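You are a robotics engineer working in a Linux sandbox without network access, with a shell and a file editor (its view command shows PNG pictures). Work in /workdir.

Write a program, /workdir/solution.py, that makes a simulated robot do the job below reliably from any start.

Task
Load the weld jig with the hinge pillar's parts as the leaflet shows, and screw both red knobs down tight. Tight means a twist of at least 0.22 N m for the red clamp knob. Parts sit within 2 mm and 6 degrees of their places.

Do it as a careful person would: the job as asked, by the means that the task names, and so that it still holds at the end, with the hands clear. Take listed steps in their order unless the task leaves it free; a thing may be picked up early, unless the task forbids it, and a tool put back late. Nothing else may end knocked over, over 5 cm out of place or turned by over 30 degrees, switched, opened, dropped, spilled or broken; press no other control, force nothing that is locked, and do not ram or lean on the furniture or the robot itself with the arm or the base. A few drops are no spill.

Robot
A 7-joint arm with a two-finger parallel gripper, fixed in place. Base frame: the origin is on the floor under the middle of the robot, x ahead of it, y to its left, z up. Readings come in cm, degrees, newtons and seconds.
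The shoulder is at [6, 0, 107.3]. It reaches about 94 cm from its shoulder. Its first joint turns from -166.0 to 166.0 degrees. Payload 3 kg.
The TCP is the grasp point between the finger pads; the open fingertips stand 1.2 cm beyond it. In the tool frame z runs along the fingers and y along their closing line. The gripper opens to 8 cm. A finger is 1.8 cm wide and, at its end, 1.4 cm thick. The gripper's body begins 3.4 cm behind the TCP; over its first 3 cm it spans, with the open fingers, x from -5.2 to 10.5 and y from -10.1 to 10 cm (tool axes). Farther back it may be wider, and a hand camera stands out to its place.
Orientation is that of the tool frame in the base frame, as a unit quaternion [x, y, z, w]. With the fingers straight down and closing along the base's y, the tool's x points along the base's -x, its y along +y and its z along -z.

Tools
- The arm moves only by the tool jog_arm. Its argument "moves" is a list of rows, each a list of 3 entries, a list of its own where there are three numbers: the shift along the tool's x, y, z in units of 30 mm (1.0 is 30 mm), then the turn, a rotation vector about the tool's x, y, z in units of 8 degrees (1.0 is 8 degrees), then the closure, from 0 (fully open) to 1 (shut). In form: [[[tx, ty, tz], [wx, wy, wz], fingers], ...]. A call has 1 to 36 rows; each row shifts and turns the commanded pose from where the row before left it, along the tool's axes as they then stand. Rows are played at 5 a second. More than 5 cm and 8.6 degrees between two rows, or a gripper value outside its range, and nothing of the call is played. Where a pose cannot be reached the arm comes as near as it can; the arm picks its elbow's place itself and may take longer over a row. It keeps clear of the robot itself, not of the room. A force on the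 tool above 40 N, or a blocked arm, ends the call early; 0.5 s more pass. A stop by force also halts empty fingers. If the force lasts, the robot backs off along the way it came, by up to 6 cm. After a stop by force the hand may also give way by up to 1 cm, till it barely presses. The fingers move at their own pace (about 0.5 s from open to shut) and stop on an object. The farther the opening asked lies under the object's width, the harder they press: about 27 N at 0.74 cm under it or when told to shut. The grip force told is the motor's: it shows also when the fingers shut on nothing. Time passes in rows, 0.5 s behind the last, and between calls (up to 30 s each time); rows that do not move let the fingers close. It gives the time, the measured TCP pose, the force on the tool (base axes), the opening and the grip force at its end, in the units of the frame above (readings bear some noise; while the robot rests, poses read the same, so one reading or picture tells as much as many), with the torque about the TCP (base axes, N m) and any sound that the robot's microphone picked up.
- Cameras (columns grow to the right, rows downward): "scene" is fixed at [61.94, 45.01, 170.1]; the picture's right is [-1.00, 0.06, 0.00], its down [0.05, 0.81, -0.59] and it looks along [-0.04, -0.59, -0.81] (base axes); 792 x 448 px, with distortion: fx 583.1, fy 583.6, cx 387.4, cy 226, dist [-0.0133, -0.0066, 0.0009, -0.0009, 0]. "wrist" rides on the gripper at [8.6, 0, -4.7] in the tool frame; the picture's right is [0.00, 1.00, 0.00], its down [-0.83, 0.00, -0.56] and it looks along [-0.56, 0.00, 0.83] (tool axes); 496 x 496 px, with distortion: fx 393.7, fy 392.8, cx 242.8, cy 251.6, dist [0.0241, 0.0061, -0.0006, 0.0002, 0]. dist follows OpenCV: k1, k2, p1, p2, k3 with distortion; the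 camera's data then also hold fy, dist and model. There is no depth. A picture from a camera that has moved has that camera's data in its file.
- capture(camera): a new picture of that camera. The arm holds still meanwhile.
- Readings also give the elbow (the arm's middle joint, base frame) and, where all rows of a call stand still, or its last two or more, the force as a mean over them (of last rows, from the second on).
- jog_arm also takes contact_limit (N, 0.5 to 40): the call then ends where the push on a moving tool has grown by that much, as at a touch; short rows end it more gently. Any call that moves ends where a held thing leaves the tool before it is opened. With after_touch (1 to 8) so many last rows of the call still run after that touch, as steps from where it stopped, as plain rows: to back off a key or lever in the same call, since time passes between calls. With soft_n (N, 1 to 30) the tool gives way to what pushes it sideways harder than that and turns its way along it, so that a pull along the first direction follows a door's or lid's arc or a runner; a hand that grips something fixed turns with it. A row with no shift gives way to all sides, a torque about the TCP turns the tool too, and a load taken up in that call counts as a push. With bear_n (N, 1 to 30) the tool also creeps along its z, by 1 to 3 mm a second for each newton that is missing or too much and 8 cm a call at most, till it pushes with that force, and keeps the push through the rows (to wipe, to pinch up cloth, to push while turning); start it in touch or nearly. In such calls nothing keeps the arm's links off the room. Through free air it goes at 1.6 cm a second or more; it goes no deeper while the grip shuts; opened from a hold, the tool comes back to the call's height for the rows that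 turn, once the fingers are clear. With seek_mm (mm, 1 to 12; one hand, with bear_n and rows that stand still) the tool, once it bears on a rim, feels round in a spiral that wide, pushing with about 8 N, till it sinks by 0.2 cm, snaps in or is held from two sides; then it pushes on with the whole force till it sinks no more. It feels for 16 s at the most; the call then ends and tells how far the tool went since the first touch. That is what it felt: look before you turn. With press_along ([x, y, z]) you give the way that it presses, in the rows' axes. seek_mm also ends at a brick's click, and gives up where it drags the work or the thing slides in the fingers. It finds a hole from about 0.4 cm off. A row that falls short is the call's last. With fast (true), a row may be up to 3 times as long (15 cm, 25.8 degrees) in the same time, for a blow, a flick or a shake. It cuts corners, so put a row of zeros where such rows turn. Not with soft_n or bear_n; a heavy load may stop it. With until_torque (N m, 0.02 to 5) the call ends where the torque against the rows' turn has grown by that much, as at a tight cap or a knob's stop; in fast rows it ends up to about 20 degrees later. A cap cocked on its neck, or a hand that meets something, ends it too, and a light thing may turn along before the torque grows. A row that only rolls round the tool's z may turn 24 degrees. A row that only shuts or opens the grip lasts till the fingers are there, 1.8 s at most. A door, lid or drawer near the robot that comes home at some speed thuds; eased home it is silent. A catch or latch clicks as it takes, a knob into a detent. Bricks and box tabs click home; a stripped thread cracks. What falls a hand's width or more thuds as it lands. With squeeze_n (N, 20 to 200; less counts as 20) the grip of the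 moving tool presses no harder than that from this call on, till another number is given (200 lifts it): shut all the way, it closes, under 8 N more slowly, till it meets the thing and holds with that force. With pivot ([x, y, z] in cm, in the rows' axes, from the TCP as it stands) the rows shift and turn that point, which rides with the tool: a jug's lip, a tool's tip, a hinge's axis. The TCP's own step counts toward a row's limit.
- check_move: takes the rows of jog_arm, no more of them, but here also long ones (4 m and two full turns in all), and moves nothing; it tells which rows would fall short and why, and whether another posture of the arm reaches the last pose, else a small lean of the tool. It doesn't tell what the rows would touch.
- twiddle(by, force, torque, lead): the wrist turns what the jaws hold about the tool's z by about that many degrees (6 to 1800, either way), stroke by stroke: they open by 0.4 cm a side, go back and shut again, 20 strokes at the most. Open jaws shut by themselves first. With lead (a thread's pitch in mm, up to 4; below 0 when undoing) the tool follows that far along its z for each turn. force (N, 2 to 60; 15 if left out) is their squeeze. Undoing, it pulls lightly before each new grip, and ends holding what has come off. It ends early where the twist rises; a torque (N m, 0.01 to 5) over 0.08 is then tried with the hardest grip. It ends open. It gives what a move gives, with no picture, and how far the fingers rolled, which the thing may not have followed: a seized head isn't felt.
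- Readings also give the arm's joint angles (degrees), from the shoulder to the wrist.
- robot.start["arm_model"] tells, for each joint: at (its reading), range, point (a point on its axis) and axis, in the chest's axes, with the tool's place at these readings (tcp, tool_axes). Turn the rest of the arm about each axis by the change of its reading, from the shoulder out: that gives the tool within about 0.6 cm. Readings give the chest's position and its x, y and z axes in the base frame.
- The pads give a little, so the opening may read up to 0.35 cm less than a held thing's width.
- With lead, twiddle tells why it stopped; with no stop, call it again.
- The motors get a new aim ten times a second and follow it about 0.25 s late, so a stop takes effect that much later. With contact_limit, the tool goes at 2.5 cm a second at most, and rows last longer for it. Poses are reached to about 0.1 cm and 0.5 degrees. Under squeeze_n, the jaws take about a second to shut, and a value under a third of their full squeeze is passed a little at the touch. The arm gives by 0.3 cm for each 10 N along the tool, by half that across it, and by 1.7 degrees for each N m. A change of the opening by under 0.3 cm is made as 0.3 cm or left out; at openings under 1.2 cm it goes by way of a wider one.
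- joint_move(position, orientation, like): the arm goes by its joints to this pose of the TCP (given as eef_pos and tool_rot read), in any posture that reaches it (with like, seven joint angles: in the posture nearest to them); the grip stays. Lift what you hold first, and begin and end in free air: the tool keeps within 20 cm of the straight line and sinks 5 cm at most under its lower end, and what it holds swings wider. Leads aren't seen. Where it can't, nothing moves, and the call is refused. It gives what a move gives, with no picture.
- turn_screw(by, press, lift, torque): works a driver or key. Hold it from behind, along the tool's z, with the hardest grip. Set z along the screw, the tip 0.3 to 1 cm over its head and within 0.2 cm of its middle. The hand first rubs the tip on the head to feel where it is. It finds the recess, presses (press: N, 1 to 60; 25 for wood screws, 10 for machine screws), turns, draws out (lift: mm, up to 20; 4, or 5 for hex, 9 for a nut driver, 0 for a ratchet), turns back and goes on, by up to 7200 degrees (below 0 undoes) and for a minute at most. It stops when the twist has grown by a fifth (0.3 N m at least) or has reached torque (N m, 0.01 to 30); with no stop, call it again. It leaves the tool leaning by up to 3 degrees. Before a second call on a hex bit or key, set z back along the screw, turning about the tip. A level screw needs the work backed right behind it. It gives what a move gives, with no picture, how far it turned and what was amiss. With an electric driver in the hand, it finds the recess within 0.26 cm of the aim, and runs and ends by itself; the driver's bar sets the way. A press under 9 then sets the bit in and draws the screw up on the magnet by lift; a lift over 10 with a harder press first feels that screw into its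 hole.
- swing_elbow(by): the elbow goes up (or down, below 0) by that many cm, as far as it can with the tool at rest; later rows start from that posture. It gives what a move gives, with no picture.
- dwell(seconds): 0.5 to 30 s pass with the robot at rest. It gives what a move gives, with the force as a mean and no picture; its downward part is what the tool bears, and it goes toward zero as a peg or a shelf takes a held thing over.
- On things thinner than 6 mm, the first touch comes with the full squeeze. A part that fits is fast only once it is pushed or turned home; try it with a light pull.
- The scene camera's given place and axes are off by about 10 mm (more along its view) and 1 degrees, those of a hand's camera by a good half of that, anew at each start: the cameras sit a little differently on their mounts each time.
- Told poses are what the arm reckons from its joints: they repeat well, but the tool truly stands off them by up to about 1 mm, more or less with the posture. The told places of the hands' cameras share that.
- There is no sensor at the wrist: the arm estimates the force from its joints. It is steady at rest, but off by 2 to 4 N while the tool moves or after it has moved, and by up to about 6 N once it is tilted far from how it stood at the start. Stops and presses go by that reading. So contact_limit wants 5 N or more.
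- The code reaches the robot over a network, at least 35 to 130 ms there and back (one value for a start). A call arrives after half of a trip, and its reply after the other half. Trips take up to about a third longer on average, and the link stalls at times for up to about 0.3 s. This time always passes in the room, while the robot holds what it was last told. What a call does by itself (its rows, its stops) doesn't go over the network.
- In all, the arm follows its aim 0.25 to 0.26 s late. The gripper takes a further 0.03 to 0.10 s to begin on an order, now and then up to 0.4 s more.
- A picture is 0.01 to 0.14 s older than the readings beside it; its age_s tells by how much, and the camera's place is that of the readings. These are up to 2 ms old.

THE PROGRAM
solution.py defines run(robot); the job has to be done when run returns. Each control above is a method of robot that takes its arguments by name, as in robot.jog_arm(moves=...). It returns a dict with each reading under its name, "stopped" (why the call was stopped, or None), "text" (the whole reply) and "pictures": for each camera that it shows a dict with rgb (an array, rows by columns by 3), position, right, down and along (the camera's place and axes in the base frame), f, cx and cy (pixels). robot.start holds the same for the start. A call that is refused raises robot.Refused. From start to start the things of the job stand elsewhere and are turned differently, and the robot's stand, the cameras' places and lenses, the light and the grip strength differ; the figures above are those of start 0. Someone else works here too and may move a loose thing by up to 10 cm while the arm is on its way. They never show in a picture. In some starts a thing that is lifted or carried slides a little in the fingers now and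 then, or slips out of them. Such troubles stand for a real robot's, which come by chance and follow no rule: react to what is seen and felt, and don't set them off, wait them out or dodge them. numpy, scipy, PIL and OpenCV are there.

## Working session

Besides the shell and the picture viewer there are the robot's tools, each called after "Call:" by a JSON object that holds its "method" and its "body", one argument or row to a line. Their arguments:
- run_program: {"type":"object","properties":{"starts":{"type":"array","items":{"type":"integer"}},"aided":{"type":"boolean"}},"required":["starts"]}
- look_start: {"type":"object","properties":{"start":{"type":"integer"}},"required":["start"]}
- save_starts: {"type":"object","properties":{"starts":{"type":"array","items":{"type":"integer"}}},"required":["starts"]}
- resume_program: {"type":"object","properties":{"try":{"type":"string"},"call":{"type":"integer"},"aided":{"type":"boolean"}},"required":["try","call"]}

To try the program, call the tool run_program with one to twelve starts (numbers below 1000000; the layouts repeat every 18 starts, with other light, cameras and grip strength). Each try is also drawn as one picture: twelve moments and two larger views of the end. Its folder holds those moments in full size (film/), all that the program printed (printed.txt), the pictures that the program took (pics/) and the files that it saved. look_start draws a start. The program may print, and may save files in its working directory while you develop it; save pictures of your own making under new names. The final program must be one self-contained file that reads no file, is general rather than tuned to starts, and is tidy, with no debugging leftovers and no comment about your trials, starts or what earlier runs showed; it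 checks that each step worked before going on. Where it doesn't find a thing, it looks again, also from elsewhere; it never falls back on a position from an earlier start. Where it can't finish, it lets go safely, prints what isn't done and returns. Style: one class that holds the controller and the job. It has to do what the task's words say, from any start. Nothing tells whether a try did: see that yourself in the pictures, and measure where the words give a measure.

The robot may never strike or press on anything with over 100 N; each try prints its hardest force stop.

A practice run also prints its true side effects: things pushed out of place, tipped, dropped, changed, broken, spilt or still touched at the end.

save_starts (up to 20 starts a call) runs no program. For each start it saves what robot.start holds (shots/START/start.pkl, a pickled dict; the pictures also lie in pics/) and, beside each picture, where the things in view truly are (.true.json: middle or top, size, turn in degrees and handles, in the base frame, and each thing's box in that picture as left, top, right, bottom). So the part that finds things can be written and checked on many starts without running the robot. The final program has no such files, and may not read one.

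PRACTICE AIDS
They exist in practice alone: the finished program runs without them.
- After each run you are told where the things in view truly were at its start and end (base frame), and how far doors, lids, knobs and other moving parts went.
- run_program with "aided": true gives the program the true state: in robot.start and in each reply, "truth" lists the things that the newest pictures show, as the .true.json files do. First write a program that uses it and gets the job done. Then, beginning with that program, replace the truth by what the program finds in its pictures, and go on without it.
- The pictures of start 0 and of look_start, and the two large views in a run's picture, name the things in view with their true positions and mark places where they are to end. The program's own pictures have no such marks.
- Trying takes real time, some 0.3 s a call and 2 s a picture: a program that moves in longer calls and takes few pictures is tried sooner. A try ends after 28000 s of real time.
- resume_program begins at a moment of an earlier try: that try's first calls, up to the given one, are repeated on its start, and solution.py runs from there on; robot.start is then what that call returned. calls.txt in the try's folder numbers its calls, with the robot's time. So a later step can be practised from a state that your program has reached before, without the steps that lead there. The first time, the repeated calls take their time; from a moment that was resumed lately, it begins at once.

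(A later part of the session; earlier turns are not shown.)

```bash
cd /workdir; cat src/f_job.py; cat build.sh; cat dev/hooks.py; cat dev/drag.py; cat dev/full.py; cat dev/drops.py
```

```text
    # ---------------------------------------------------------------- handling a part

    def holding(self):
        """Whether the fingers' gap is that of the held part."""
        width = self.grasp.width
        return max(0.4 * width, width - 0.5) < self.state["finger_gap"] < width + 0.5

    def measure_hold(self, wide=True):
        """Measures how the held part lies in the fingers; tells whether those of its edges that are in sight fit."""
        view, thing = self.look(), self.held
        if len(self.outline(view, thing, thing.pose)[0]) < 20:
            return True
        steady = self.fit([view], thing, thing.pose, [0.03] * 3 + [0.5] * 3, view.tool, reaches=(3, 2))[1]
        pose, share = self.locate(view, thing, thing.pose, (0.3, 0.1, 0.3, 2, 4, 2), view.tool)
        if share < 0.55 and wide:
            wider = self.locate(view, thing, thing.pose, (0.8, 0.1, 0.8, 2, 10, 2), view.tool, step=0.22)
            pose, share = wider if wider[1] > share + 0.1 else (pose, share)
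        if share > max(steady + 0.1, 0.4 if wide else 0.55):
            thing.pose, self.grasp.part = pose, inv(view.tool) @ pose
        return max(share, steady) > 0.4

    def check_hold(self):
        """Whether the held part is felt and seen in the fingers."""
        return self.holding() and self.measure_hold()

    def holding_at(self, pose):
        """The tool's pose that puts the held part at a pose."""
        return pose @ inv(self.grasp.part)

    def let_go(self):
        """Frees the held part and draws the hand back from it."""
        self.set_fingers(self.grasp.release)
        self.held.pose, self.held = self.tool @ self.grasp.part, None
        self.glide(frame(3 * self.way_out(self.tool, self.grasp.release)) @ self.aim, 0.6)
        self.glide(raised(self.aim @ frame((0, 0, -2)), 2))

    def set_down(self, tool):
        """Takes the tool to a pose where the held part touches down, and lets go.
        Tells whether the part was still in the fingers then."""
        if self.holding() and not self.travel(raised(tool, 3)) and self.holding():
            tool = raised(self.aim, self.bench + 1.3 - self.aim[2, 3])
        if self.holding() and self.feel(raised(tool, 0.8)):
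            self.feel(raised(tool, 0.05), 0.25)
        kept = self.holding()
        self.let_go()
        return kept

    def put_back(self):
        """Gives up a hold. The part, if it is still there, goes back to where it was taken; it is then looked for."""
        thing = self.held
        self.setbacks += self.holding()
        self.set_down(self.grasp.start @ self.grasp.tool)
        self.forget(thing)

    def pick(self, thing, plan):
        """Looks at a part from close by, grips it as planned and lifts it; tells whether it is in the fingers."""
        self.set_fingers(plan.take)
        if not self.travel(raised(plan.start @ plan.tool @ frame((0, 0, -4)), 4)):
            self.setbacks += 1
            return False
        pose, share = self.locate(self.look(), thing, plan.start, (0.5, 0.5, 0, 0, 0, 4))
        if share < (0.35 if thing.examined else 0.72 if MODELS[thing.kind].folds == 1 else 0.5):
            self.forget(thing)
            return False
        thing.pose = plan.start = pose
        grip = pose @ plan.tool
        back = self.way_out(grip, plan.take)
        self.glide(frame(4 * back) @ grip)
        if self.feel(frame(0.8 * back) @ grip):
            self.feel(grip, 0.25)
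        if not self.near(self.tool, grip, 0.35, 3):
            self.glide(frame(5 * back) @ self.aim, 0.8)
            self.setbacks += 1
            self.forget(thing)
            return False
        self.set_fingers(5.6 if thing.kind == "channel" else 0)
        self.held, self.grasp = thing, plan
        miss = (inv(self.tool) @ grip)[:3, 3]
        plan.part = frame(miss * (1, 0, 1)) @ plan.part
        if self.holding() and self.feel(raised(self.aim, 3), 0.5, 16):
            if self.check_hold():
                return True
            self.put_back()
        else:
            self.setbacks += 1
            self.let_go()
            self.forget(thing)
        return False

    def nudge(self, thing):
        """Draws a part that the fingers can't get round into the open, with their tips on its top."""
        plan = self.plan_nudge(thing)
        if plan:
            tool, shift = plan
            self.set_fingers(0)
            if self.travel(raised(tool, 3)):
                if not self.feel(raised(tool, -0.3), 0.25):
                    self.rise(-0.12)
                    self.feel(frame(shift) @ self.aim, 0.3, 15)
                self.rise(4)

    def stage(self, thing):
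        """Moves a part that can't go straight to its seat to a spot where it is easier to take."""
        spot = self.free_spot(thing)
        plan = self.plan_staging(thing, spot) if spot is not None else None
        if not plan:
            self.nudge(thing)
            self.setbacks += 1
            self.forget(thing)
        elif self.pick(thing, plan):
            if self.travel(self.holding_at(raised(plan.end, 3))):
                self.measure_hold()
            if self.set_down(self.holding_at(plan.end)) and plan.end[2, 2] > 0.999:
                thing.pose, thing.staged, thing.examined = plan.end, True, False
            else:
                self.forget(thing)

    def is_seated(self, kind, pose, seat, slack=1.0):
        model = MODELS[kind]
        offset = max(inv(seat) @ pose @ model.twins, key=np.trace)
        turn = turn_of(offset) * (1, 1, model.folds <= 2)
        return norm(offset[:2, 3]) < 0.25 * slack and abs(offset[2, 3]) < 0.28 * slack and norm(turn) < 4 * slack

    def has_room(self, tool):
        """Whether the hand can stand at a pose and open there."""
        boxes = self.hand(self.grasp.width, self.grasp.release)
        return np.isfinite(self.strain(tool, 4)) and self.distance(tool, boxes, self.obstacles()) > -0.05

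    def lower(self, pose):
        """Lowers the held part from the tips of its pins to a pose; tells whether it went down.
        Where it rubs on the way, it is eased a little and goes on."""
        kind, goal = self.held.kind, self.holding_at(raised(pose, 0.1))
        if self.feel(raised(goal, ENTRY[kind] - 1), 0.2):
            for shift in circle(0, 0, 0.05, 0.15, 4):
                if self.feel(goal, 0.35, 8) or not self.holding() or self.near(self.tool, goal, 0.25, 3):
                    break
                goal = self.holding_at(raised(frame(shift * (1, 1, 0)) @ pose, 0.1))
                self.glide(raised(goal, self.tool[2, 3] - goal[2, 3] + shift[2]))
        if not self.holding():
            return False
        self.measure_hold(wide=False)
        return self.is_seated(kind, self.held.pose, raised(self.grasp.end, 0.1), 1.4)

    def start_thread(self, pose):
        """Sets the held knob on its stud and turns it a little; a light pull tells whether it took."""
        self.feel(self.holding_at(raised(pose, 0.2)), 0.15)
        height = (self.tool @ self.grasp.part)[2, 3] - pose[2, 3] - 0.08
        turned = self.holding_at(raised(pose, height) @ spin(np.arange(0, -61, -6)))
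        return (self.holding() and not self.follow(turned)
                and not self.feel(raised(self.aim, 0.8), 0.1) and self.holding())

    def insert(self):
        """Carries the held part over its seat and brings it onto the pins, trying again if it catches."""
        kind, end = self.held.kind, self.grasp.end
        hover = raised(end, max(ENTRY[kind] + 1, self.bench + 6.2 - end[2, 3]))
        if not self.travel(self.holding_at(hover)):
            return False
        for shift in [(0, 0, 0), (0, 0, 0), *circle(0, 0, 0.17, 0, 4)]:
            if not self.check_hold() or not self.has_room(self.holding_at(raised(end, 0.1))):
                return False
            pose = frame(shift) @ end
            self.glide(self.holding_at(frame(shift) @ hover), 1.0)
            if self.holding() and self.feel(self.holding_at(raised(pose, ENTRY[kind] + 0.35))):
                if self.start_thread(pose) if kind == "knob" else self.lower(pose):
                    return True
            if self.holding():
                self.rise(self.holding_at(hover)[2, 3] - self.aim[2, 3], 0.5)
        return False

    def tighten(self, seat):
        """Screws down the knob that stands on a stud; tells whether the twist rose as asked."""
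        self.set_fingers(5.2)
        centred = self.fold(np.array([*raised(seat, 2.7)[:3, 3], 180, 0, 0]))
        if not self.travel(raised(centred, 4)) or not self.feel(centred):
            return False
        roll = self.state["joint angles"][6]
        for torque in KNOB_TORQUES:
            self.state = self.robot.twiddle(by=1800, lead=1.25, torque=torque)
            if self.state["stopped"]:
                break
        tight = "twist" in (self.state["stopped"] or "")
        self.aim = self.tool
        rolled = self.state["joint angles"][6] - roll
        rolled += (turn_of(inv(centred) @ self.aim)[2] - rolled + 180) % 360 - 180
        self.follow(self.aim @ spin(np.linspace(0, -rolled, int(abs(rolled) / 7) + 2)))
        self.rise(5)
        return tight

    def inspect(self, thing, seat):
        """Looks whether a part sits on its seat, from elsewhere too if need be."""
        for headings in (None, (120, 150), (210, 240)):
            view = self.look_at(seat[:3, 3], 18, slants=(15, 30), headings=headings) if headings else self.look()
            if view:
                pose, share = self.locate(view, thing, seat, (0.2, 0.2, 0.2, 2, 2, 3))
                self.strip(view, without=thing)
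                if share > 0.5 and self.is_seated(thing.kind, pose, seat) and self.evidence([view], thing, pose) > 0:
                    return True
        return False

    # ---------------------------------------------------------------- the job

    def open_seats(self, kind):
        taken = [thing.seat for thing in self.things if thing.kind == kind]
        return [seat for seat in SEATS[kind] if seat not in taken]

    def seat_under(self, thing):
        """The open seat that a part is found on, or None. A knob may stand anywhere on its thread."""
        for seat in self.open_seats(thing.kind):
            for height in (0, 0.5, 1) if thing.kind == "knob" else [0]:
                if self.is_seated(thing.kind, thing.pose, raised(self.seat_pose(seat), height), 1.2):
                    return seat
        return None

    def bring(self, thing):
        """Takes a part to one of the open seats and returns that seat; or, failing that, nearer to being fitted."""
        seats = self.open_seats(thing.kind)
        plan = self.plan_fitting(thing, seats) if self.stands(thing) or thing.kind == "channel" else None
        if not plan or plan.cost > 7 + 5 * thing.staged + 2 * self.setbacks:
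            self.stage(thing)
        elif self.pick(thing, plan):
            if not self.insert():
                self.put_back()
                return None
            self.let_go()
            if thing.kind == "knob" or self.inspect(thing, plan.end):
                return seats[plan.goal]
            self.setbacks += 1
            self.forget(thing)
        return None

    def advance(self, thing):
        """One attempt to get a loose part fitted."""
        seat = self.seat_under(thing) or self.bring(thing)
        if seat:
            pose = self.seat_pose(seat)
            if thing.kind != "knob" or (self.tighten(pose) and self.inspect(thing, pose)):
                thing.pose, thing.seat, self.setbacks = pose, seat, 0
            else:
                self.setbacks += 1
                self.forget(thing)

    def load(self, kind):
        """Fills all seats of a kind, first with the parts that have fallen; tells whether that worked."""
        for _ in range(3 * len(SEATS[kind]) + 14):
            if not self.open_seats(kind) or self.setbacks > 7:
                break
            if self.lost is not None or not self.loose(kind):
                self.search(kind)
            if self.loose(kind):
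                self.advance(max(self.loose(kind), key=lambda part: (not self.stands(part), part.staged, part.share)))
            else:
                self.setbacks += 3
        return not self.open_seats(kind)

    def work(self):
        """Does the job; returns what could not be done, or None."""
        if not self.find_jig():
            return "the jig was not found"
        self.find_leaflet()
        if not self.calibrate():
            return "the jig could not be measured"
        self.survey()
        for kind in SEATS:
            self.search(kind)
        for step, kind in enumerate(SEATS):
            if not self.load(kind):
                return "not fitted: " + ", ".join(list(SEATS)[step:])
        return None

    def run(self):
        try:
            undone = self.work()
        except self.robot.Refused as refusal:
            undone = f"the robot refused a move ({refusal})"
        self.aim = self.tool
        if self.held:
            self.put_back()
        self.rise(max(0, self.bench + 22 - self.aim[2, 3]), 2)
        print(f"Not done: {undone}." if undone else "The jig is loaded and both knobs are tight.")


def run(robot):
    JigLoader(robot).run()
#!/bin/bash
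# build.sh [devfile]: core.py = the program; solution.py = core (+ practice hooks)
cd /workdir; cat src/[a-z]_*.py > core.py
if [ -n "$1" ]; then cat core.py dev/hooks.py "$1" > solution.py; else cp core.py solution.py; fi
python3 -m py_compile solution.py


# ======== practice hooks ========
import pickle, time
np.set_printoptions(precision=3, suppress=True, linewidth=200)
LOG = []; _T0 = time.time()
_out = open("verbose.txt", "w", buffering=1)
_print = print
def print(*a, **k):
    _print(*a, file=_out, **k)
    if not str(a[0]).startswith("  "): _print(*a, **k)
_look = JigLoader.look
class _Spy:
    def __init__(s, robot): s.r = robot; s.start = robot.start; s.Refused = robot.Refused; s.n = 0; s.truth = robot.start.get('truth'); s.verbose = True
    def __getattr__(s, name):
        def call(**kw):
            if time.time() - _T0 > 3300: print('WALL LIMIT', s.n); raise RuntimeError('wall limit')
            out = getattr(s.r, name)(**kw); s.n += 1
            if name == 'capture':
                s.pic = out['pictures']['wrist']; s.truth = out.get('truth')
            elif s.verbose:
                extra = [x for x in out['text'].split('\n') if x.split(':')[0] not in ('time_s','eef_pos','tool_rot','force','moment','finger_gap','finger_force','joint angles','elbow','chest position','chest axes') and not x.startswith(('joints allow', 'mean force', 'stopped'))]
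                k = {a: (len(b) if a == 'moves' else b) for a, b in kw.items()}
                if 'eef_pos' in out:
                    if out['stopped'] and not any(w in out['stopped'] for w in ('changed by as much', 'twist at the wrist')): print(f"  STOP #{s.n}", out['stopped'][:150])
                    print(f"  #{s.n} {name} {k} t{out['time_s']} p{out['eef_pos']} F{out['force']} gap {out['finger_gap']} {out['finger_force']} q{[round(x) for x in out['joint angles']]}", (out['stopped'] or '')[:70], extra or '')
                else: print(f"  #{s.n} {name} {k}", out['text'])
            return out
        return call
def look(self):
    import sys
    v = _look(self)
    f = sys._getframe(1); names = []
    while f and len(names) < 3: names.append(f.f_code.co_name); f = f.f_back
    pic = {k: x for k, x in self.robot.pic.items() if k != 'rgb'}
    v.n = self.robot.n
    LOG.append(dict(n=self.robot.n, tag=names, pic=pic, state={k: x for k, x in self.state.items() if k not in ('pictures', 'truth', 'text')}, truth=self.robot.truth, mount=self.mount.copy(), bench=self.bench, camera=self.camera, bias=self.bias, tint=self.tint,
                    things=[dict(kind=t.kind, pose=t.pose.copy(), seat=t.seat, held=t is self.held, share=getattr(t, 'share', 0)) for t in self.things], part=None if not self.held else self.grasp.part.copy()))
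    print(f'  #{self.robot.n} look', names[:2])
    pickle.dump(LOG, open('log.pkl', 'wb'))
    return v
JigLoader.look = look
def six(T): return np.r_[T[:3, 3], turn_of(T)]
def _wrap(name, show):
    f = getattr(JigLoader, name)
    def g(self, *a, **k):
        t = time.process_time(); r = f(self, *a, **k)
        print(show(self, r, *a, **k), f'[{time.process_time() - t:.1f}s]')
        return r
    setattr(JigLoader, name, g)
def _truth(j, kind, pose):
    names = {'long pillar channel':'channel','black hinge plate':'hinge plate','brown bulkhead':'bulkhead','crush tube':'tube','yellow clamp bridge':'bridge','round weld nut':'nut','short closing plate':'closing plate','black saddle bracket':'saddle','red clamp knob':'knob'}
    t = j.robot.truth or []
    if isinstance(t, dict): t = t.get('things') or []
    c = carry(pose, MODELS[kind].middle[None])[0]
    t = [x for x in t if names.get(x['name']) == kind]
    if not t: return ''
    x = min(t, key=lambda x: norm(np.array(x['centre']) - c))
    return f"truth-est {np.round(np.array(x['centre']) - c, 2)} yaw {(x['yaw'] - bearing(pose[:3, 0]) + 90) % 180 - 90:.1f} tilt {x.get('tilt')}"
def _loc(j, r, view, thing, pose, spread, basis=None, **k):
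    b = frame(pose[:3, 3]) if basis is None else basis
    d = inv(b) @ r[0] @ inv(pose) @ b; d[:3, 3] = (r[0] - pose)[:3, 3] @ b[:3, :3]
    LOG[-1].setdefault('fits', []).append(dict(kind=thing.kind, pose=r[0], share=r[1], prior=pose)); pickle.dump(LOG, open('log.pkl', 'wb'))
    return f"  locate {thing.kind} share {r[1]:.2f} moved {six(d).round(2)} jig-frame {six(inv(j.jig.pose) @ r[0]).round(2) if j.jig else ''} {_truth(j, thing.kind, r[0])}"
_wrap('locate', _loc)
def _plan(j, p, th, *a, **k):
    return f"  plan {th.kind} r {norm((th.pose[:3,3]-j.shoulder)[:2]):.1f} " + (f"cost {p.cost:.2f} w {p.width} tcp {inv(p.part)[:3,3].round(2)} pick {j.unfold(p.start@p.tool)[3:].round()} put {j.unfold(p.end@inv(p.part))[3:].round()} tilt {_tilt(p.start)}->{_tilt(p.end)}" if p else 'NONE')
def _tilt(T): return round(float(angle_between(UP, T[:3, 2])))
def _rec(j, r, views, kind, centre):
    LOG[-1]['rec'] = dict(ns=[v.n for v in views], kind=kind, centre=centre, pose=r[0], share=r[1]); pickle.dump(LOG, open('log.pkl', 'wb'))
    return f"  recognise {kind} #{j.robot.n} {r[1]:.2f} " + ('' if r[0] is None else f"J {carry(inv(j.jig.pose) @ r[0], MODELS[kind].middle[None])[0].round(1)} tilt {_tilt(r[0])} side {bearing(-r[0][2,:3]):.0f} {_truth(j, kind, r[0])}")
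_wrap('plan_fitting', _plan)
_wrap('plan_staging', _plan)
_wrap('recognise', _rec)
_wrap('feel', lambda j, r, goal, *a, **k: f"  felt {r} {six(inv(goal) @ j.tool).round(2)}")
_wrap('calibrate', lambda j, r: f"  calibrated {r} jig {six(j.jig.pose)} mount {six(j.mount)} bias {j.bias} cam {j.camera[:3,3]}")
_wrap('touch_jig', lambda j, r: f"  touch {r} seen bench {j.bench:.3f}")
_wrap('survey', lambda j, r, *a, **k: f"  survey {[(t.kind, round(t.share, 2)) for t in j.things if t.seat is None and t.kind in SEATS]}")
_wrap('pick', lambda j, r, th, *a: f"  pick {th.kind} {r} #{j.robot.n}")
_wrap('insert', lambda j, r, *a: f"  insert {r} #{j.robot.n}")
for _n in ('lower', 'start_thread', 'check_hold', 'has_room', 'tighten', 'travel'):
    _wrap(_n, lambda j, r, *a, _n=_n: f"  {_n} {r} #{j.robot.n} {j.held.kind if j.held else ''}")
_wrap('inspect', lambda j, r, th, *a: f"  inspect {th.kind} {r} #{j.robot.n}")
_wrap('plan_nudge', lambda j, r, th: f"  nudge {th.kind} {'NONE' if not r else (six(inv(j.jig.pose) @ r[0]).round(1), (j.jig.pose[:3,:3].T @ r[1]).round(1))}")
_wrap('stage', lambda j, r, th: f"  stage {th.kind} #{j.robot.n}")
_wrap('forget', lambda j, r, th: f"  forget {th.kind} #{j.robot.n} at {th.pose[:3,3].round(1)}")
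_wrap('load', lambda j, r, kind: f"{'  ' if r else ''}load {kind} {r} #{j.robot.n}")
def run(robot):
    j = JigLoader(_Spy(robot))
    j.find_jig(); j.find_leaflet(); j.calibrate(); j.survey()
    strain = j.strain
    for th in [t for t in j.things if t.kind in SEATS]:
        c = j.middle(th.kind, th.pose); r = norm((c - j.shoulder)[:2])
        if r < 79: continue
        want = {'nut': 88, 'knob': 88.5, 'tube': 88.5}.get(th.kind, 89.7)
        d = max(0, want - r) * unit((c - j.shoulder) * (1, 1, 0))
        plan = j.plan_nudge
        def short(thing):
            j.strain = lambda poses, reserve=10: strain(frame(d) @ poses, reserve)
            p = JigLoader.plan_nudge(j, thing); j.strain = strain
            print('plan', th.kind, round(r, 1), p and (j.unfold(p[0])[3:].round(), round(float(j.headroom(p[0], j.hand(0))), 2), p[1].round(1)))
            return p
        j.plan_nudge = short
        j.nudge(th); j.forget(th); j.search(th.kind)
        new = j.things[-1]
        print('  ->' [2:], new.kind, (j.middle(new.kind, new.pose) - c).round(1), 'tilt', _tilt(new.pose), 'turn', round(float(turn_of(new.pose @ inv(th.pose))[2])), j.robot.n)
    j.rise(10)
def run(robot):
    j = JigLoader(_Spy(robot)); j.run()
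    print('end', j.robot.n, 'calls', len(LOG), 'pics', round(time.process_time()), 's cpu')
# practice only: opens the fingers at random moments of a carry, to rehearse the recovery
RATE = 0.45
_rng = None; _count = {}
_travel = JigLoader.travel
def travel(self, goal):
    key = (self.held.kind, len(self.open_seats(self.held.kind))) if self.held else None
    if self.held and _count.get(key, 0) < 1 and _rng.random() < (0.25 if key[0] == 'channel' else RATE):
        path = self.route(goal)
        if len(path) > 8:
            _count[key] = _count.get(key, 0) + 1
            k = int(_rng.integers(1, len(path) + 1)) if _rng.random() < 0.6 else int(_rng.integers(max(1, len(path) - 9), len(path) + 1))
            rows = self.rows(path[:k + 2])
            rows += [[[0, 0, 0], [0, 0, 0], 0]] * (k + 2 - len(rows))
            for row in rows[k:]: row[2] = 1 - (2.0 if key[0] == 'channel' else min(8, self.grasp.width + 1.6)) / 8
            cut = max(0, len(rows) - 36)
            for first in range(0, cut, 36): self.robot.jog_arm(moves=rows[first:min(first + 36, cut)])
            self.state = self.robot.jog_arm(moves=rows[cut:]); self.aim = self.tool
            self.set_fingers(2.0 if key[0] == 'channel' else 0)
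            print(f"  DROP {key[0]} #{self.robot.n} row {k}/{len(path)} J {(inv(self.jig.pose) @ self.tool @ self.grasp.part)[:3,3].round(1)} holding {self.holding()}")
            if not self.holding(): return False
    return _travel(self, goal)
JigLoader.travel = travel
_load = JigLoader.load
def load(self, kind):
    ok = _load(self, kind); self.setbacks = 0; self.lost = None
    return ok or kind not in ('channel', 'closing plate')
JigLoader.load = load
def run(robot):
    global _rng
    _rng = np.random.default_rng(int(robot.start['pictures']['wrist']['rgb'].sum()))
    j = JigLoader(_Spy(robot)); j.run()
    print('end', j.robot.n, 'calls', len(LOG), 'pics', round(time.process_time()), 's cpu', sum(_count.values()), 'drops')
```

```bash
cd /workdir; cat lg.sh; for r in 024_start3 024_start10 024_start14 024_start5; do echo == $r; grep -n -A14 '^plan' runs/$r/verbose.txt | grep -E 'plan|felt|jog_arm|->' | cut -c1-190 | head -60; done
```

```text
#!/bin/bash
# lg.sh RUN from to : compact log between call numbers
awk -v a=$2 -v b=$3 '{ if (match($0,/^  #[0-9]+/)) n=substr($0,4,RLENGTH-3)+0; if (n>=a && n<=b) print }' runs/$1/verbose.txt | sed "s/{'moves': \([0-9]*\), 'contact_limit': 7}/f\1/; s/{'moves': \([0-9]*\)}/m\1/; s/ jog_arm//; s/ q\[[^]]*\]//; s/stopped in row/ROW/; s/the force on the tool changed.*/touch/; s/ \[[0-9.]*s\]$//; s/  */ /g; s/ t[0-9.]* p/ /; s/jig-frame/J/; s/truth-est/te/; s/locate //; s/ share//" | cut -c1-${4:-210}
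== 024_start3
65:plan bridge 87.0 (array([225.,  15., -37.]), 1.3, array([-4.2, -1.7,  0. ]))
66-  #36 jog_arm {'moves': 1} t84.2 p[86.56, 8.3, 109.39] F[-0.1, 0.0, 0.8] gap 0.0 16.4 q[5, 39, 4, 66, -19, 56, -140]  
67-  #37 jog_arm {'moves': 23} t89.4 p[86.0, 32.14, 81.29] F[-2.3, 3.2, 1.6] gap 0.0 16.0 q[24, 68, -2, 65, 5, 7, -48]  
69-  #38 jog_arm {'moves': 14, 'contact_limit': 7} t93.0 p[86.03, 32.13, 78.45] F[-1.2, 2.4, 1.5] gap 0.0 15.9 q[23, 72, -2, 61, 5, 7, -48] stopped in row 14: the force on the tool changed b
70-  #39 jog_arm {'moves': 3, 'contact_limit': 7} t94.3 p[85.99, 32.09, 78.45] F[-1.6, 2.3, 2.0] gap 0.0 17.1 q[23, 72, -2, 61, 5, 7, -48] stopped in row 3: the force on the tool changed by 
71-  felt False [-0.27 -0.23 -0.44 -0.2  -0.01 -0.  ] [0.0s]
72-  #40 jog_arm {'moves': 1} t95.1 p[86.0, 32.1, 78.44] F[-1.2, 3.0, 3.2] gap 0.0 16.0 q[23, 72, -2, 61, 5, 7, -48]  
73-  #41 jog_arm {'moves': 16, 'contact_limit': 15} t98.9 p[81.71, 30.32, 78.25] F[-0.8, 2.6, 1.1] gap 0.0 16.3 q[23, 63, 0, 80, 4, -3, -49]  
74-  felt True [ 0.13  0.13  0.02  0.2  -0.06  0.  ] [0.0s]
75-  #42 jog_arm {'moves': 5} t100.4 p[81.76, 30.3, 82.18] F[-2.0, 2.4, 0.5] gap 0.0 16.7 q[23, 58, -1, 84, 4, -1, -48]  
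77-  #43 jog_arm {'moves': 1} t101.8 p[81.78, 30.31, 82.27] F[-2.2, 3.8, 0.1] gap 7.99 0.1 q[23, 58, -1, 84, 4, -1, -48]  
78-  #44 jog_arm {'moves': 24} t107.2 p[82.2, 31.85, 95.64] F[-1.2, 0.6, 0.7] gap 7.99 0.1 q[18, 45, 8, 78, -36, 28, -132]  
91:plan knob 85.5 (array([338.,  10., -39.]), 1.48, array([-4.2, -1.7,  0. ]))
92-  #51 jog_arm {'moves': 1} t133.4 p[81.26, 24.86, 94.02] F[1.0, 0.9, -0.1] gap 0.0 17.1 q[20, 52, -4, 59, 6, 64, -37]  
93-  #52 jog_arm {'moves': 26} t139.2 p[88.34, 21.86, 80.27] F[-0.8, 3.3, 1.5] gap 0.0 17.7 q[7, 68, 9, 67, -30, 6, -137]  
95-  #53 jog_arm {'moves': 14, 'contact_limit': 7} t142.3 p[88.42, 21.75, 78.11] F[-1.5, 1.6, 1.1] gap 0.0 17.8 q[7, 71, 9, 64, -30, 6, -138] stopped in row 13: the force on the tool changed
96-  #54 jog_arm {'moves': 5, 'contact_limit': 7} t143.7 p[88.37, 21.86, 78.12] F[-1.5, 2.3, 1.4] gap 0.0 17.9 q[7, 71, 9, 64, -30, 6, -137] stopped in row 4: the force on the tool changed b
97-  felt False [ 0.77 -0.34 -0.86  0.12 -0.   -0.09] [0.0s]
98-  #55 jog_arm {'moves': 1} t144.4 p[88.37, 21.82, 78.12] F[-1.5, 2.1, 2.7] gap 0.0 17.1 q[7, 71, 9, 64, -30, 6, -137]  
99-  #56 jog_arm {'moves': 16, 'contact_limit': 15} t148.2 p[84.22, 20.05, 77.95] F[0.0, 2.8, 0.7] gap 0.0 17.5 q[9, 63, 2, 80, -32, -4, -131]  
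100-  felt True [-0.05  0.09  0.09  0.01 -0.05 -0.04] [0.0s]
101-  #57 jog_arm {'moves': 5} t149.7 p[84.22, 20.03, 81.92] F[-1.6, 2.9, 0.7] gap 0.0 18.2 q[7, 57, 4, 84, -33, -1, -131]  
103-  #58 jog_arm {'moves': 1} t151.3 p[84.23, 20.02, 81.95] F[-2.1, 2.9, 1.2] gap 7.99 0.2 q[7, 57, 4, 84, -33, -1, -131]  
104-  #59 jog_arm {'moves': 7} t153.3 p[84.02, 22.33, 89.67] F[-0.4, 0.8, 0.7] gap 7.99 0.1 q[16, 48, 0, 82, -36, 21, -129]  
117:plan nut 81.6 (array([360.,  37., -16.]), 1.15, array([-1.1, -2.8,  0. ]))
118-  #66 jog_arm {'moves': 1} t174.1 p[84.93, 18.22, 89.46] F[0.6, 1.0, 0.3] gap 0.0 17.3 q[17, 61, -9, 50, 12, 64, -37]  
119-  #67 jog_arm {'moves': 36} t182.1 p[47.24, 63.81, 81.97] F[0.3, 2.7, 0.5] gap 0.0 17.0 q[40, 51, 15, 96, -29, 3, -133]  
120-  #68 jog_arm {'moves': 8} t184.7 p[37.72, 75.09, 79.62] F[-1.4, 4.0, 1.9] gap 0.0 17.7 q[58, 62, 6, 78, -40, 0, -148]  
122-  #69 jog_arm {'moves': 14, 'contact_limit': 7} t188.0 p[37.67, 75.11, 76.73] F[-0.5, 4.3, 2.2] gap 0.0 16.8 q[60, 66, 5, 75, -41, -1, -147] stopped in row 14: the force on the tool chan
123-  #70 jog_arm {'moves': 2, 'contact_limit': 7} t189.6 p[37.76, 75.2, 76.73] F[0.2, 4.4, 3.5] gap 0.0 17.2 q[60, 66, 4, 74, -41, -1, -146] stopped in row 2: the force on the tool changed 
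124-  felt False [ 0.29 -0.04 -0.32 -0.17  0.03  0.07] [0.0s]
125-  #71 jog_arm {'moves': 1} t190.3 p[37.72, 75.07, 76.72] F[-0.8, 3.7, 5.5] gap 0.0 17.2 q[60, 66, 4, 75, -41, -1, -145]  
126-  #72 jog_arm {'moves': 11, 'contact_limit': 15} t193.1 p[36.54, 72.38, 76.74] F[0.7, 4.8, 5.5] gap 0.0 17.4 q[65, 62, -4, 84, -42, -8, -140]  
127-  felt True [ 0.04 -0.05 -0.01  0.11  0.19  0.03] [0.0s]
128-  #73 jog_arm {'moves': 5} t194.7 p[36.55, 72.31, 80.51] F[-0.7, 3.4, 1.1] gap 0.0 17.6 q[62, 56, -1, 88, -43, -5, -140]  
130-  #74 jog_arm {'moves': 1} t195.8 p[36.53, 72.32, 80.52] F[-0.8, 3.1, 0.4] gap 7.99 0.1 q[62, 56, -1, 88, -43, -5, -140]  
131-  #75 jog_arm {'moves': 9} t198.2 p[34.62, 71.74, 88.38] F[-1.3, 2.8, 0.8] gap 7.99 0.1 q[73, 43, -8, 94, -33, 13, -128]  
== 024_start10
68:plan bulkhead 82.8 (array([360.,   1., -40.]), 2.53, array([-4.5,  0. ,  0. ]))
69-  #38 jog_arm {'moves': 1} t85.6 p[20.83, -66.29, 109.53] F[0.7, 0.1, 1.0] gap 0.0 16.4 q[-58, 41, -43, 63, 44, 102, 44]  
70-  #39 jog_arm {'moves': 36} t93.5 p[55.42, -30.89, 95.72] F[-0.3, 0.7, 1.2] gap 0.0 16.5 q[-22, 10, -13, 129, 53, 32, -108]  
71-  #40 jog_arm {'moves': 33} t100.8 p[87.85, 2.38, 81.01] F[-0.4, 0.9, 1.2] gap 0.0 16.4 q[4, 60, -2, 81, 10, -1, -188]  
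73-  #41 jog_arm {'moves': 14, 'contact_limit': 7} t104.2 p[87.83, 2.36, 77.72] F[0.6, -0.1, 1.7] gap 0.0 16.3 q[4, 64, -1, 78, 9, -2, -187]  
74-  felt True [-0.09 -0.03 -0.01  0.14 -0.23 -0.01] [0.0s]
75-  #42 jog_arm {'moves': 5} t105.9 p[87.82, 2.34, 81.65] F[-0.2, 1.3, 0.0] gap 0.0 16.2 q[4, 59, -2, 82, 8, -1, -186]  
77-  #43 jog_arm {'moves': 1} t107.1 p[87.84, 2.34, 81.7] F[1.2, 1.2, 2.3] gap 7.97 0.1 q[4, 59, -2, 82, 8, -1, -185]  
78-  #44 jog_arm {'moves': 9} t109.5 p[84.56, 2.18, 93.26] F[0.5, 1.6, 0.5] gap 7.97 0.0 q[29, 45, -30, 93, 13, 17, -160]  
81-  #46 jog_arm {'moves': 36} t117.6 p[82.04, 4.46, 92.13] F[0.1, 0.9, 0.0] gap 7.97 0.2 q[38, 60, -55, 72, 47, 66, 13]  
82-  #47 jog_arm {'moves': 1} t118.4 p[82.04, 4.45, 92.12] F[0.1, 0.8, 0.0] gap 7.97 0.1 q[38, 60, -55, 72, 47, 66, 13]  
103:plan bulkhead 88.5 (array([360.,  -5., -40.]), 2.5, array([-4.2,  1.7,  0. ]))
104-  #59 jog_arm {'moves': 1} t166.9 p[82.59, -0.62, 89.35] F[-0.6, 0.1, 0.0] gap 0.0 16.4 q[6, 56, -7, 58, -8, 71, -69]  
105-  #60 jog_arm {'moves': 23} t172.1 p[92.97, -10.66, 81.04] F[0.4, 0.9, 1.4] gap 0.0 16.3 q[-16, 74, 13, 55, -30, 13, -163]  
107-  #61 jog_arm {'moves': 14, 'contact_limit': 7} t175.9 p[93.03, -10.61, 78.19] F[1.2, -0.4, 2.8] gap 0.0 16.6 q[-15, 79, 13, 50, -30, 13, -163] stopped in row 14: the force on the tool c
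108-  #62 jog_arm {'moves': 2, 'contact_limit': 7} t176.9 p[93.03, -10.77, 78.16] F[0.8, 1.2, 9.1] gap 0.0 16.5 q[-15, 79, 13, 50, -30, 13, -163]  
109-  felt True [ 0.32  0.04 -0.29  0.17 -0.03  0.38] [0.0s]
110-  #63 jog_arm {'moves': 5} t178.5 p[92.94, -10.87, 81.65] F[0.0, 0.7, 0.7] gap 0.0 16.5 q[-16, 73, 13, 56, -31, 14, -162]  
112-  #64 jog_arm {'moves': 1} t179.8 p[92.95, -10.87, 81.66] F[-0.1, 0.9, 1.0] gap 7.99 0.0 q[-16, 73, 13, 56, -31, 14, -162]  
113-  #65 jog_arm {'moves': 9} t182.2 p[89.73, -10.35, 93.31] F[2.1, 0.8, 0.3] gap 7.99 0.0 q[-8, 51, 3, 72, -30, 28, -136]  
116-  #67 jog_arm {'moves': 36} t190.3 p[87.52, -7.77, 92.07] F[1.2, -0.1, 0.8] gap 7.99 0.0 q[1, 66, -16, 38, 12, 72, 30]  
117-  #68 jog_arm {'moves': 1} t191.1 p[87.52, -7.75, 92.1] F[1.1, -0.1, 0.7] gap 7.99 0.0 q[1, 66, -16, 38, 12, 72, 30]  
126:plan knob 83.8 (array([338., -35., -20.]), 1.94, array([-3.2,  3.2,  0. ]))
127-  #72 jog_arm {'moves': 1} t204.6 p[86.42, -15.4, 92.13] F[0.3, 0.9, 1.4] gap 0.0 16.7 q[-10, 65, -5, 39, 8, 71, -36]  
128-  #73 jog_arm {'moves': 26} t210.6 p[46.14, -72.95, 80.81] F[-0.8, 0.6, -0.6] gap 0.0 16.4 q[-67, 63, 5, 76, -23, 2, -140]  
130-  #74 jog_arm {'moves': 14, 'contact_limit': 7} t214.0 p[46.26, -73.01, 78.27] F[-0.7, 0.7, 0.9] gap 0.0 16.4 q[-66, 67, 4, 72, -23, 1, -140] stopped in row 14: the force on the tool cha
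131-  #75 jog_arm {'moves': 4, 'contact_limit': 7} t215.4 p[46.27, -73.03, 78.26] F[-0.9, 0.9, 0.7] gap 0.0 16.4 q[-66, 67, 4, 72, -23, 1, -139] stopped in row 4: the force on the tool chang
132-  felt False [ 0.5  -0.2  -0.6  -0.17  0.27 -0.04] [0.0s]
133-  #76 jog_arm {'moves': 1} t216.2 p[46.18, -72.96, 78.21] F[-1.1, 0.5, 3.5] gap 0.0 16.7 q[-66, 67, 4, 72, -23, 1, -140]  
134-  #77 jog_arm {'moves': 15, 'contact_limit': 15} t219.8 p[43.09, -69.78, 78.23] F[0.6, 1.1, -0.4] gap 0.0 17.2 q[-66, 60, 0, 87, -24, -6, -137]  
135-  felt True [ 0.   -0.06 -0.02  0.03 -0.28  0.06] [0.0s]
136-  #78 jog_arm {'moves': 5} t221.5 p[43.11, -69.8, 82.16] F[0.0, 1.2, -1.4] gap 0.0 16.8 q[-67, 54, 2, 90, -26, -4, -137]  
138-  #79 jog_arm {'moves': 1} t222.7 p[43.12, -69.79, 82.14] F[-0.6, 1.0, -1.0] gap 7.99 0.0 q[-67, 54, 2, 90, -26, -4, -137]  
139-  #80 jog_arm {'moves': 7} t224.9 p[46.13, -68.77, 89.85] F[-0.4, 0.4, 0.3] gap 7.99 0.1 q[-56, 45, -6, 88, -29, 17, -132]  
== 024_start14
65:plan channel 79.8 (array([338.,  39.,  -8.]), 1.78, array([-4.5,  0. ,  0. ]))
66-  #36 jog_arm {'moves': 1} t85.8 p[74.87, 17.61, 109.53] F[-0.9, 0.6, -0.1] gap 0.0 34.1 q[41, 34, -29, 74, -8, 76, -87]  
67-  #37 jog_arm {'moves': 27} t91.8 p[23.67, 75.99, 80.58] F[-0.1, 0.9, 0.8] gap 0.0 34.2 q[75, 55, 0, 93, -10, -8, -149]  
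69-  #38 jog_arm {'moves': 14, 'contact_limit': 7} t95.1 p[23.35, 75.92, 77.5] F[1.2, 3.9, 4.3] gap 0.0 33.9 q[76, 59, -1, 91, -10, -10, -148]  
70-  felt True [ 0.18 -0.14 -0.13 -0.11  0.37 -0.11] [0.0s]
71-  #39 jog_arm {'moves': 5} t96.7 p[23.29, 75.76, 81.21] F[0.8, 1.2, 0.5] gap 0.0 34.3 q[76, 53, 0, 94, -11, -8, -147]  
73-  #40 jog_arm {'moves': 1} t97.8 p[23.28, 75.76, 81.19] F[0.9, 1.0, 0.4] gap 7.99 0.1 q[76, 53, 0, 94, -11, -8, -147]  
74-  #41 jog_arm {'moves': 11} t100.6 p[20.47, 74.28, 114.05] F[1.5, 0.9, 0.2] gap 7.99 0.1 q[81, 20, -1, 92, -20, 37, -145]  
77-  #43 jog_arm {'moves': 36} t108.6 p[12.59, 66.79, 111.18] F[-0.7, 1.1, -0.1] gap 7.99 0.0 q[97, 24, -18, 80, 9, 80, 29]  
78-  #44 jog_arm {'moves': 2} t109.5 p[12.42, 66.72, 111.16] F[1.2, 0.6, 0.2] gap 7.99 0.0 q[98, 24, -18, 79, 10, 81, 31]  
87:plan hinge plate 81.3 (array([315.,  21., -34.]), 0.4, array([-1.7, -4.2,  0. ]))
88-  #48 jog_arm {'moves': 1} t135.9 p[27.33, 63.52, 111.15] F[-1.0, 0.3, 1.0] gap 0.0 34.0 q[84, 24, -15, 80, 4, 80, -39]  
89-  #49 jog_arm {'moves': 22} t140.9 p[73.83, 42.04, 80.3] F[0.7, 0.8, 0.9] gap 0.0 34.0 q[30, 58, 0, 88, -11, -5, -126]  
91-  #50 jog_arm {'moves': 14, 'contact_limit': 7} t144.3 p[73.72, 42.11, 76.93] F[0.6, 0.5, 0.1] gap 0.0 33.9 q[31, 62, -1, 84, -11, -6, -125]  
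92-  felt True [-0.08  0.01  0.03 -0.11 -0.04 -0.31] [0.0s]
93-  #51 jog_arm {'moves': 5} t145.8 p[73.71, 42.02, 80.84] F[-0.6, 0.9, 0.9] gap 0.0 34.1 q[30, 57, 0, 88, -12, -5, -124]  
95-  #52 jog_arm {'moves': 1} t147.0 p[73.7, 42.07, 80.87] F[-0.6, -0.2, 1.4] gap 7.99 0.0 q[30, 57, 0, 88, -12, -5, -124]  
96-  #53 jog_arm {'moves': 11} t149.8 p[70.61, 42.12, 94.1] F[0.8, -0.5, 1.2] gap 7.99 0.0 q[47, 38, -16, 97, -15, 16, -142]  
99-  #55 jog_arm {'moves': 36} t157.7 p[69.81, 42.94, 93.75] F[-0.6, 0.2, 0.7] gap 7.99 0.1 q[50, 58, -32, 54, 30, 79, 21]  
100-  #56 jog_arm {'moves': 1} t158.5 p[69.79, 42.94, 93.77] F[-0.9, 0.2, 0.7] gap 7.99 0.0 q[50, 58, -32, 54, 29, 78, 21]  
120:plan bulkhead 80.6 None
122-  #67 jog_arm {'moves': 1} t221.9 p[77.78, 36.32, 89.84] F[-1.1, 0.2, 0.2] gap 7.99 0.0 q[41, 59, -21, 58, 6, 59, -120]  
123-  #68 jog_arm {'moves': 29} t228.3 p[1.79, 76.3, 93.29] F[0.2, 0.1, 0.4] gap 7.99 0.2 q[100, 36, -8, 98, -28, 16, -132]  
126-  #70 jog_arm {'moves': 36} t236.3 p[1.01, 76.27, 93.27] F[-0.9, 0.2, 0.0] gap 7.99 0.1 q[108, 55, -26, 58, 24, 75, 22]  
127-  #71 jog_arm {'moves': 1} t237.0 p[0.99, 76.25, 93.23] F[-0.9, 0.3, 0.0] gap 7.99 0.0 q[108, 55, -26, 58, 24, 75, 22]  
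130-  #73 jog_arm {'moves': 15} t240.8 p[5.72, 76.42, 93.08] F[-0.1, 1.4, 0.7] gap 7.99 0.1 q[102, 54, -20, 57, 14, 74, -37]  
134-  #75 jog_arm {'moves': 27} t260.5 p[1.61, 76.39, 88.48] F[-0.5, 1.0, 1.2] gap 7.99 0.0 q[103, 42, -12, 97, -27, 11, -131]  
147:plan bulkhead 82.2 None
149-  #82 jog_arm {'moves': 1} t290.6 p[3.3, 80.85, 89.14] F[0.4, -0.2, 1.5] gap 7.99 0.0 q[101, 60, -13, 55, -2, 60, -116]  
150-  #83 jog_arm {'moves': 12} t293.6 p[-0.01, 77.76, 93.26] F[0.2, 0.1, 0.3] gap 7.99 0.0 q[106, 40, -13, 94, -18, 16, -140]  
153-  #85 jog_arm {'moves': 36} t301.5 p[-2.22, 75.23, 91.98] F[0.0, -0.1, 1.6] gap 7.99 0.0 q[123, 51, -38, 75, 30, 59, 20]  
154-  #86 jog_arm {'moves': 1} t302.3 p[-2.21, 75.23, 91.98] F[0.0, -0.2, 1.7] gap 7.99 0.1 q[123, 51, -38, 75, 30, 59, 20]  
157-  #88 jog_arm {'moves': 16} t306.2 p[5.52, 75.58, 92.08] F[-0.4, 0.4, 0.1] gap 7.99 0.0 q[109, 47, -27, 76, 27, 57, -46]  
161-  #90 jog_arm {'moves': 26} t327.6 p[1.78, 76.13, 88.46] F[0.1, 1.0, 1.4] gap 7.99 0.0 q[110, 43, -19, 98, -12, 10, -142]  
174:plan nut 116.3 None
176-  #97 jog_arm {'moves': 1} t355.6 p[3.44, 80.77, 89.23] F[-0.5, 0.3, 0.0] gap 7.99 0.1 q[106, 60, -21, 56, 6, 59, -119]  
178-  #98 jog_arm {'moves': 24} t361.1 p[30.42, 70.51, 99.24] F[-0.8, 0.2, 1.1] gap 7.99 0.2 q[96, 44, -38, 75, 31, 66, -52]  
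181-  #100 jog_arm {'moves': 7} t363.4 p[23.26, 77.62, 102.07] F[0.3, 0.1, -0.5] gap 7.99 0.0 q[93, 50, -31, 57, 32, 71, -51]  
184-  #102 jog_arm {'moves': 19} t368.0 p[42.87, 68.91, 103.66] F[-1.7, 0.3, 0.8] gap 7.99 0.0 q[90, 45, -37, 70, 5, 59, -120]  
187-  #104 jog_arm {'moves': 14} t371.7 p[10.95, 70.02, 103.54] F[-0.1, 0.5, 1.0] gap 7.99 0.1 q[122, 28, -37, 96, -6, 49, -113]  
263:plan nut 79.4 (array([360.,  37., -16.]), 1.15, array([-4.2, -1.7,  0. ]))
264-  #153 jog_arm {'moves': 1} t517.8 p[49.07, 41.92, 89.26] F[-0.4, -0.1, 0.8] gap 0.0 33.8 q[53, 28, -8, 105, -3, 59, -27]  
265-  #154 jog_arm {'moves': 36} t525.6 p[37.53, 71.73, 80.8] F[-0.5, 1.3, 0.8] gap 0.0 34.0 q[56, 56, 7, 87, -47, 0, -136]  
266-  #155 jog_arm {'moves': 3} t526.8 p[37.1, 73.0, 79.62] F[-0.3, 0.8, 0.2] gap 0.0 33.8 q[59, 59, 3, 83, -50, -3, -136]  
268-  #156 jog_arm {'moves': 14, 'contact_limit': 7} t530.4 p[37.13, 73.11, 76.81] F[-0.3, 0.0, 1.7] gap 0.0 34.0 q[60, 63, 1, 80, -50, -4, -135] stopped in row 14: the force on the tool cha
269-  #157 jog_arm {'moves': 2, 'contact_limit': 7} t531.6 p[37.06, 73.01, 76.82] F[0.0, 0.5, 2.3] gap 0.0 34.1 q[60, 63, 2, 80, -50, -3, -136] stopped in row 2: the force on the tool change
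270-  felt False [ 0.29 -0.08 -0.4   0.05 -0.62 -0.08] [0.0s]
271-  #158 jog_arm {'moves': 1} t532.4 p[37.08, 73.01, 76.81] F[0.7, 0.8, 3.3] gap 0.0 34.1 q[60, 63, 2, 80, -50, -3, -136]  
272-  #159 jog_arm {'moves': 15, 'contact_limit': 15} t535.9 p[32.91, 71.23, 76.79] F[2.0, 0.1, 6.4] gap 0.0 34.4 q[73, 59, -12, 89, -49, -11, -125]  
273-  felt True [-0.02  0.02 -0.06 -0.12  0.31  0.02] [0.0s]
274-  #160 jog_arm {'moves': 5} t537.5 p[32.91, 71.15, 80.65] F[1.2, 0.4, 1.0] gap 0.0 33.9 q[69, 53, -8, 92, -52, -8, -127]  
276-  #161 jog_arm {'moves': 1} t538.6 p[32.91, 71.16, 80.65] F[1.1, 0.4, 1.0] gap 7.97 0.0 q[69, 53, -8, 92, -52, -8, -127]  
277-  #162 jog_arm {'moves': 8} t540.8 p[34.11, 69.77, 88.43] F[0.8, 1.5, 1.1] gap 7.97 0.1 q[69, 40, -3, 98, -45, 13, -119]  
== 024_start5
65:plan saddle 86.0 (array([225.,  16., -37.]), 0.4, array([-4.2, -1.7,  0. ]))
66-  #36 jog_arm {'moves': 1} t78.9 p[69.42, 16.47, 109.36] F[-0.6, 1.4, 0.3] gap 0.0 26.4 q[17, 38, -10, 59, 16, 106, 25]  
67-  #37 jog_arm {'moves': 21} t83.8 p[84.13, 33.86, 80.37] F[-1.2, 0.5, 1.5] gap 0.0 27.1 q[23, 67, 0, 69, -1, 5, -44]  
69-  #38 jog_arm {'moves': 14, 'contact_limit': 7} t87.1 p[84.14, 33.88, 77.47] F[-1.3, -0.8, 8.1] gap 0.0 26.9 q[23, 71, 0, 65, -1, 4, -44]  
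70-  felt True [-0.24 -0.24 -0.3   0.15 -0.21 -0.01] [0.0s]
71-  #39 jog_arm {'moves': 5} t88.7 p[84.03, 33.85, 80.95] F[0.6, 1.9, 1.8] gap 0.0 27.0 q[23, 66, 0, 70, -1, 5, -44]  
73-  #40 jog_arm {'moves': 1} t89.8 p[84.04, 33.85, 80.98] F[0.7, 1.9, 1.9] gap 8.01 0.1 q[23, 66, 0, 70, -1, 5, -44]  
74-  #41 jog_arm {'moves': 24} t95.2 p[80.46, 33.88, 94.37] F[-1.7, 1.2, 2.0] gap 8.01 0.1 q[19, 45, 8, 81, -38, 26, -131]  
77-  #43 jog_arm {'moves': 36} t103.1 p[76.4, 35.15, 93.03] F[-0.2, 0.1, 3.1] gap 8.01 0.0 q[36, 52, -14, 63, 9, 61, 30]  
78-  #44 jog_arm {'moves': 1} t103.8 p[76.4, 35.15, 93.03] F[-0.1, 0.0, 3.1] gap 8.01 0.1 q[36, 52, -14, 63, 9, 61, 30]  
87:plan bulkhead 81.7 (array([248.,  40.,  -2.]), 0.3, array([-4.2, -1.7,  0. ]))
88-  #48 jog_arm {'moves': 1} t118.6 p[79.76, 27.35, 92.98] F[-1.0, 0.7, 1.8] gap 0.0 26.8 q[20, 51, -1, 63, 5, 61, -36]  
89-  #49 jog_arm {'moves': 30} t125.3 p[9.16, 80.97, 81.3] F[-1.3, 0.4, 0.2] gap 0.0 27.2 q[86, 58, 1, 85, -10, -3, -59]  
91-  #50 jog_arm {'moves': 14, 'contact_limit': 7} t128.7 p[9.16, 80.98, 78.04] F[-1.1, 0.2, -0.7] gap 0.0 27.1 q[86, 63, 0, 81, -10, -4, -58]  
92-  felt True [ 0.05 -0.08 -0.12  0.06 -0.06  0.14] [0.0s]
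93-  #51 jog_arm {'moves': 5} t130.2 p[9.15, 81.01, 82.09] F[-1.3, 0.8, -0.7] gap 0.0 26.9 q[86, 57, 1, 85, -11, -2, -58]  
95-  #52 jog_arm {'moves': 1} t131.3 p[9.15, 81.01, 82.07] F[-1.3, 0.7, -0.8] gap 8.01 0.0 q[86, 57, 1, 85, -11, -2, -58]  
96-  #53 jog_arm {'moves': 20} t135.9 p[7.53, 77.52, 93.16] F[-0.8, 0.0, 2.2] gap 8.01 0.1 q[85, 38, 4, 93, -42, 20, -124]  
99-  #55 jog_arm {'moves': 36} t143.8 p[5.04, 75.23, 91.99] F[0.2, 0.4, 2.0] gap 8.01 0.0 q[104, 45, -18, 78, 11, 55, 28]  
100-  #56 jog_arm {'moves': 1} t144.6 p[5.05, 75.23, 92.01] F[0.2, 0.3, 2.0] gap 8.01 0.1 q[104, 45, -18, 78, 11, 55, 28]  
```

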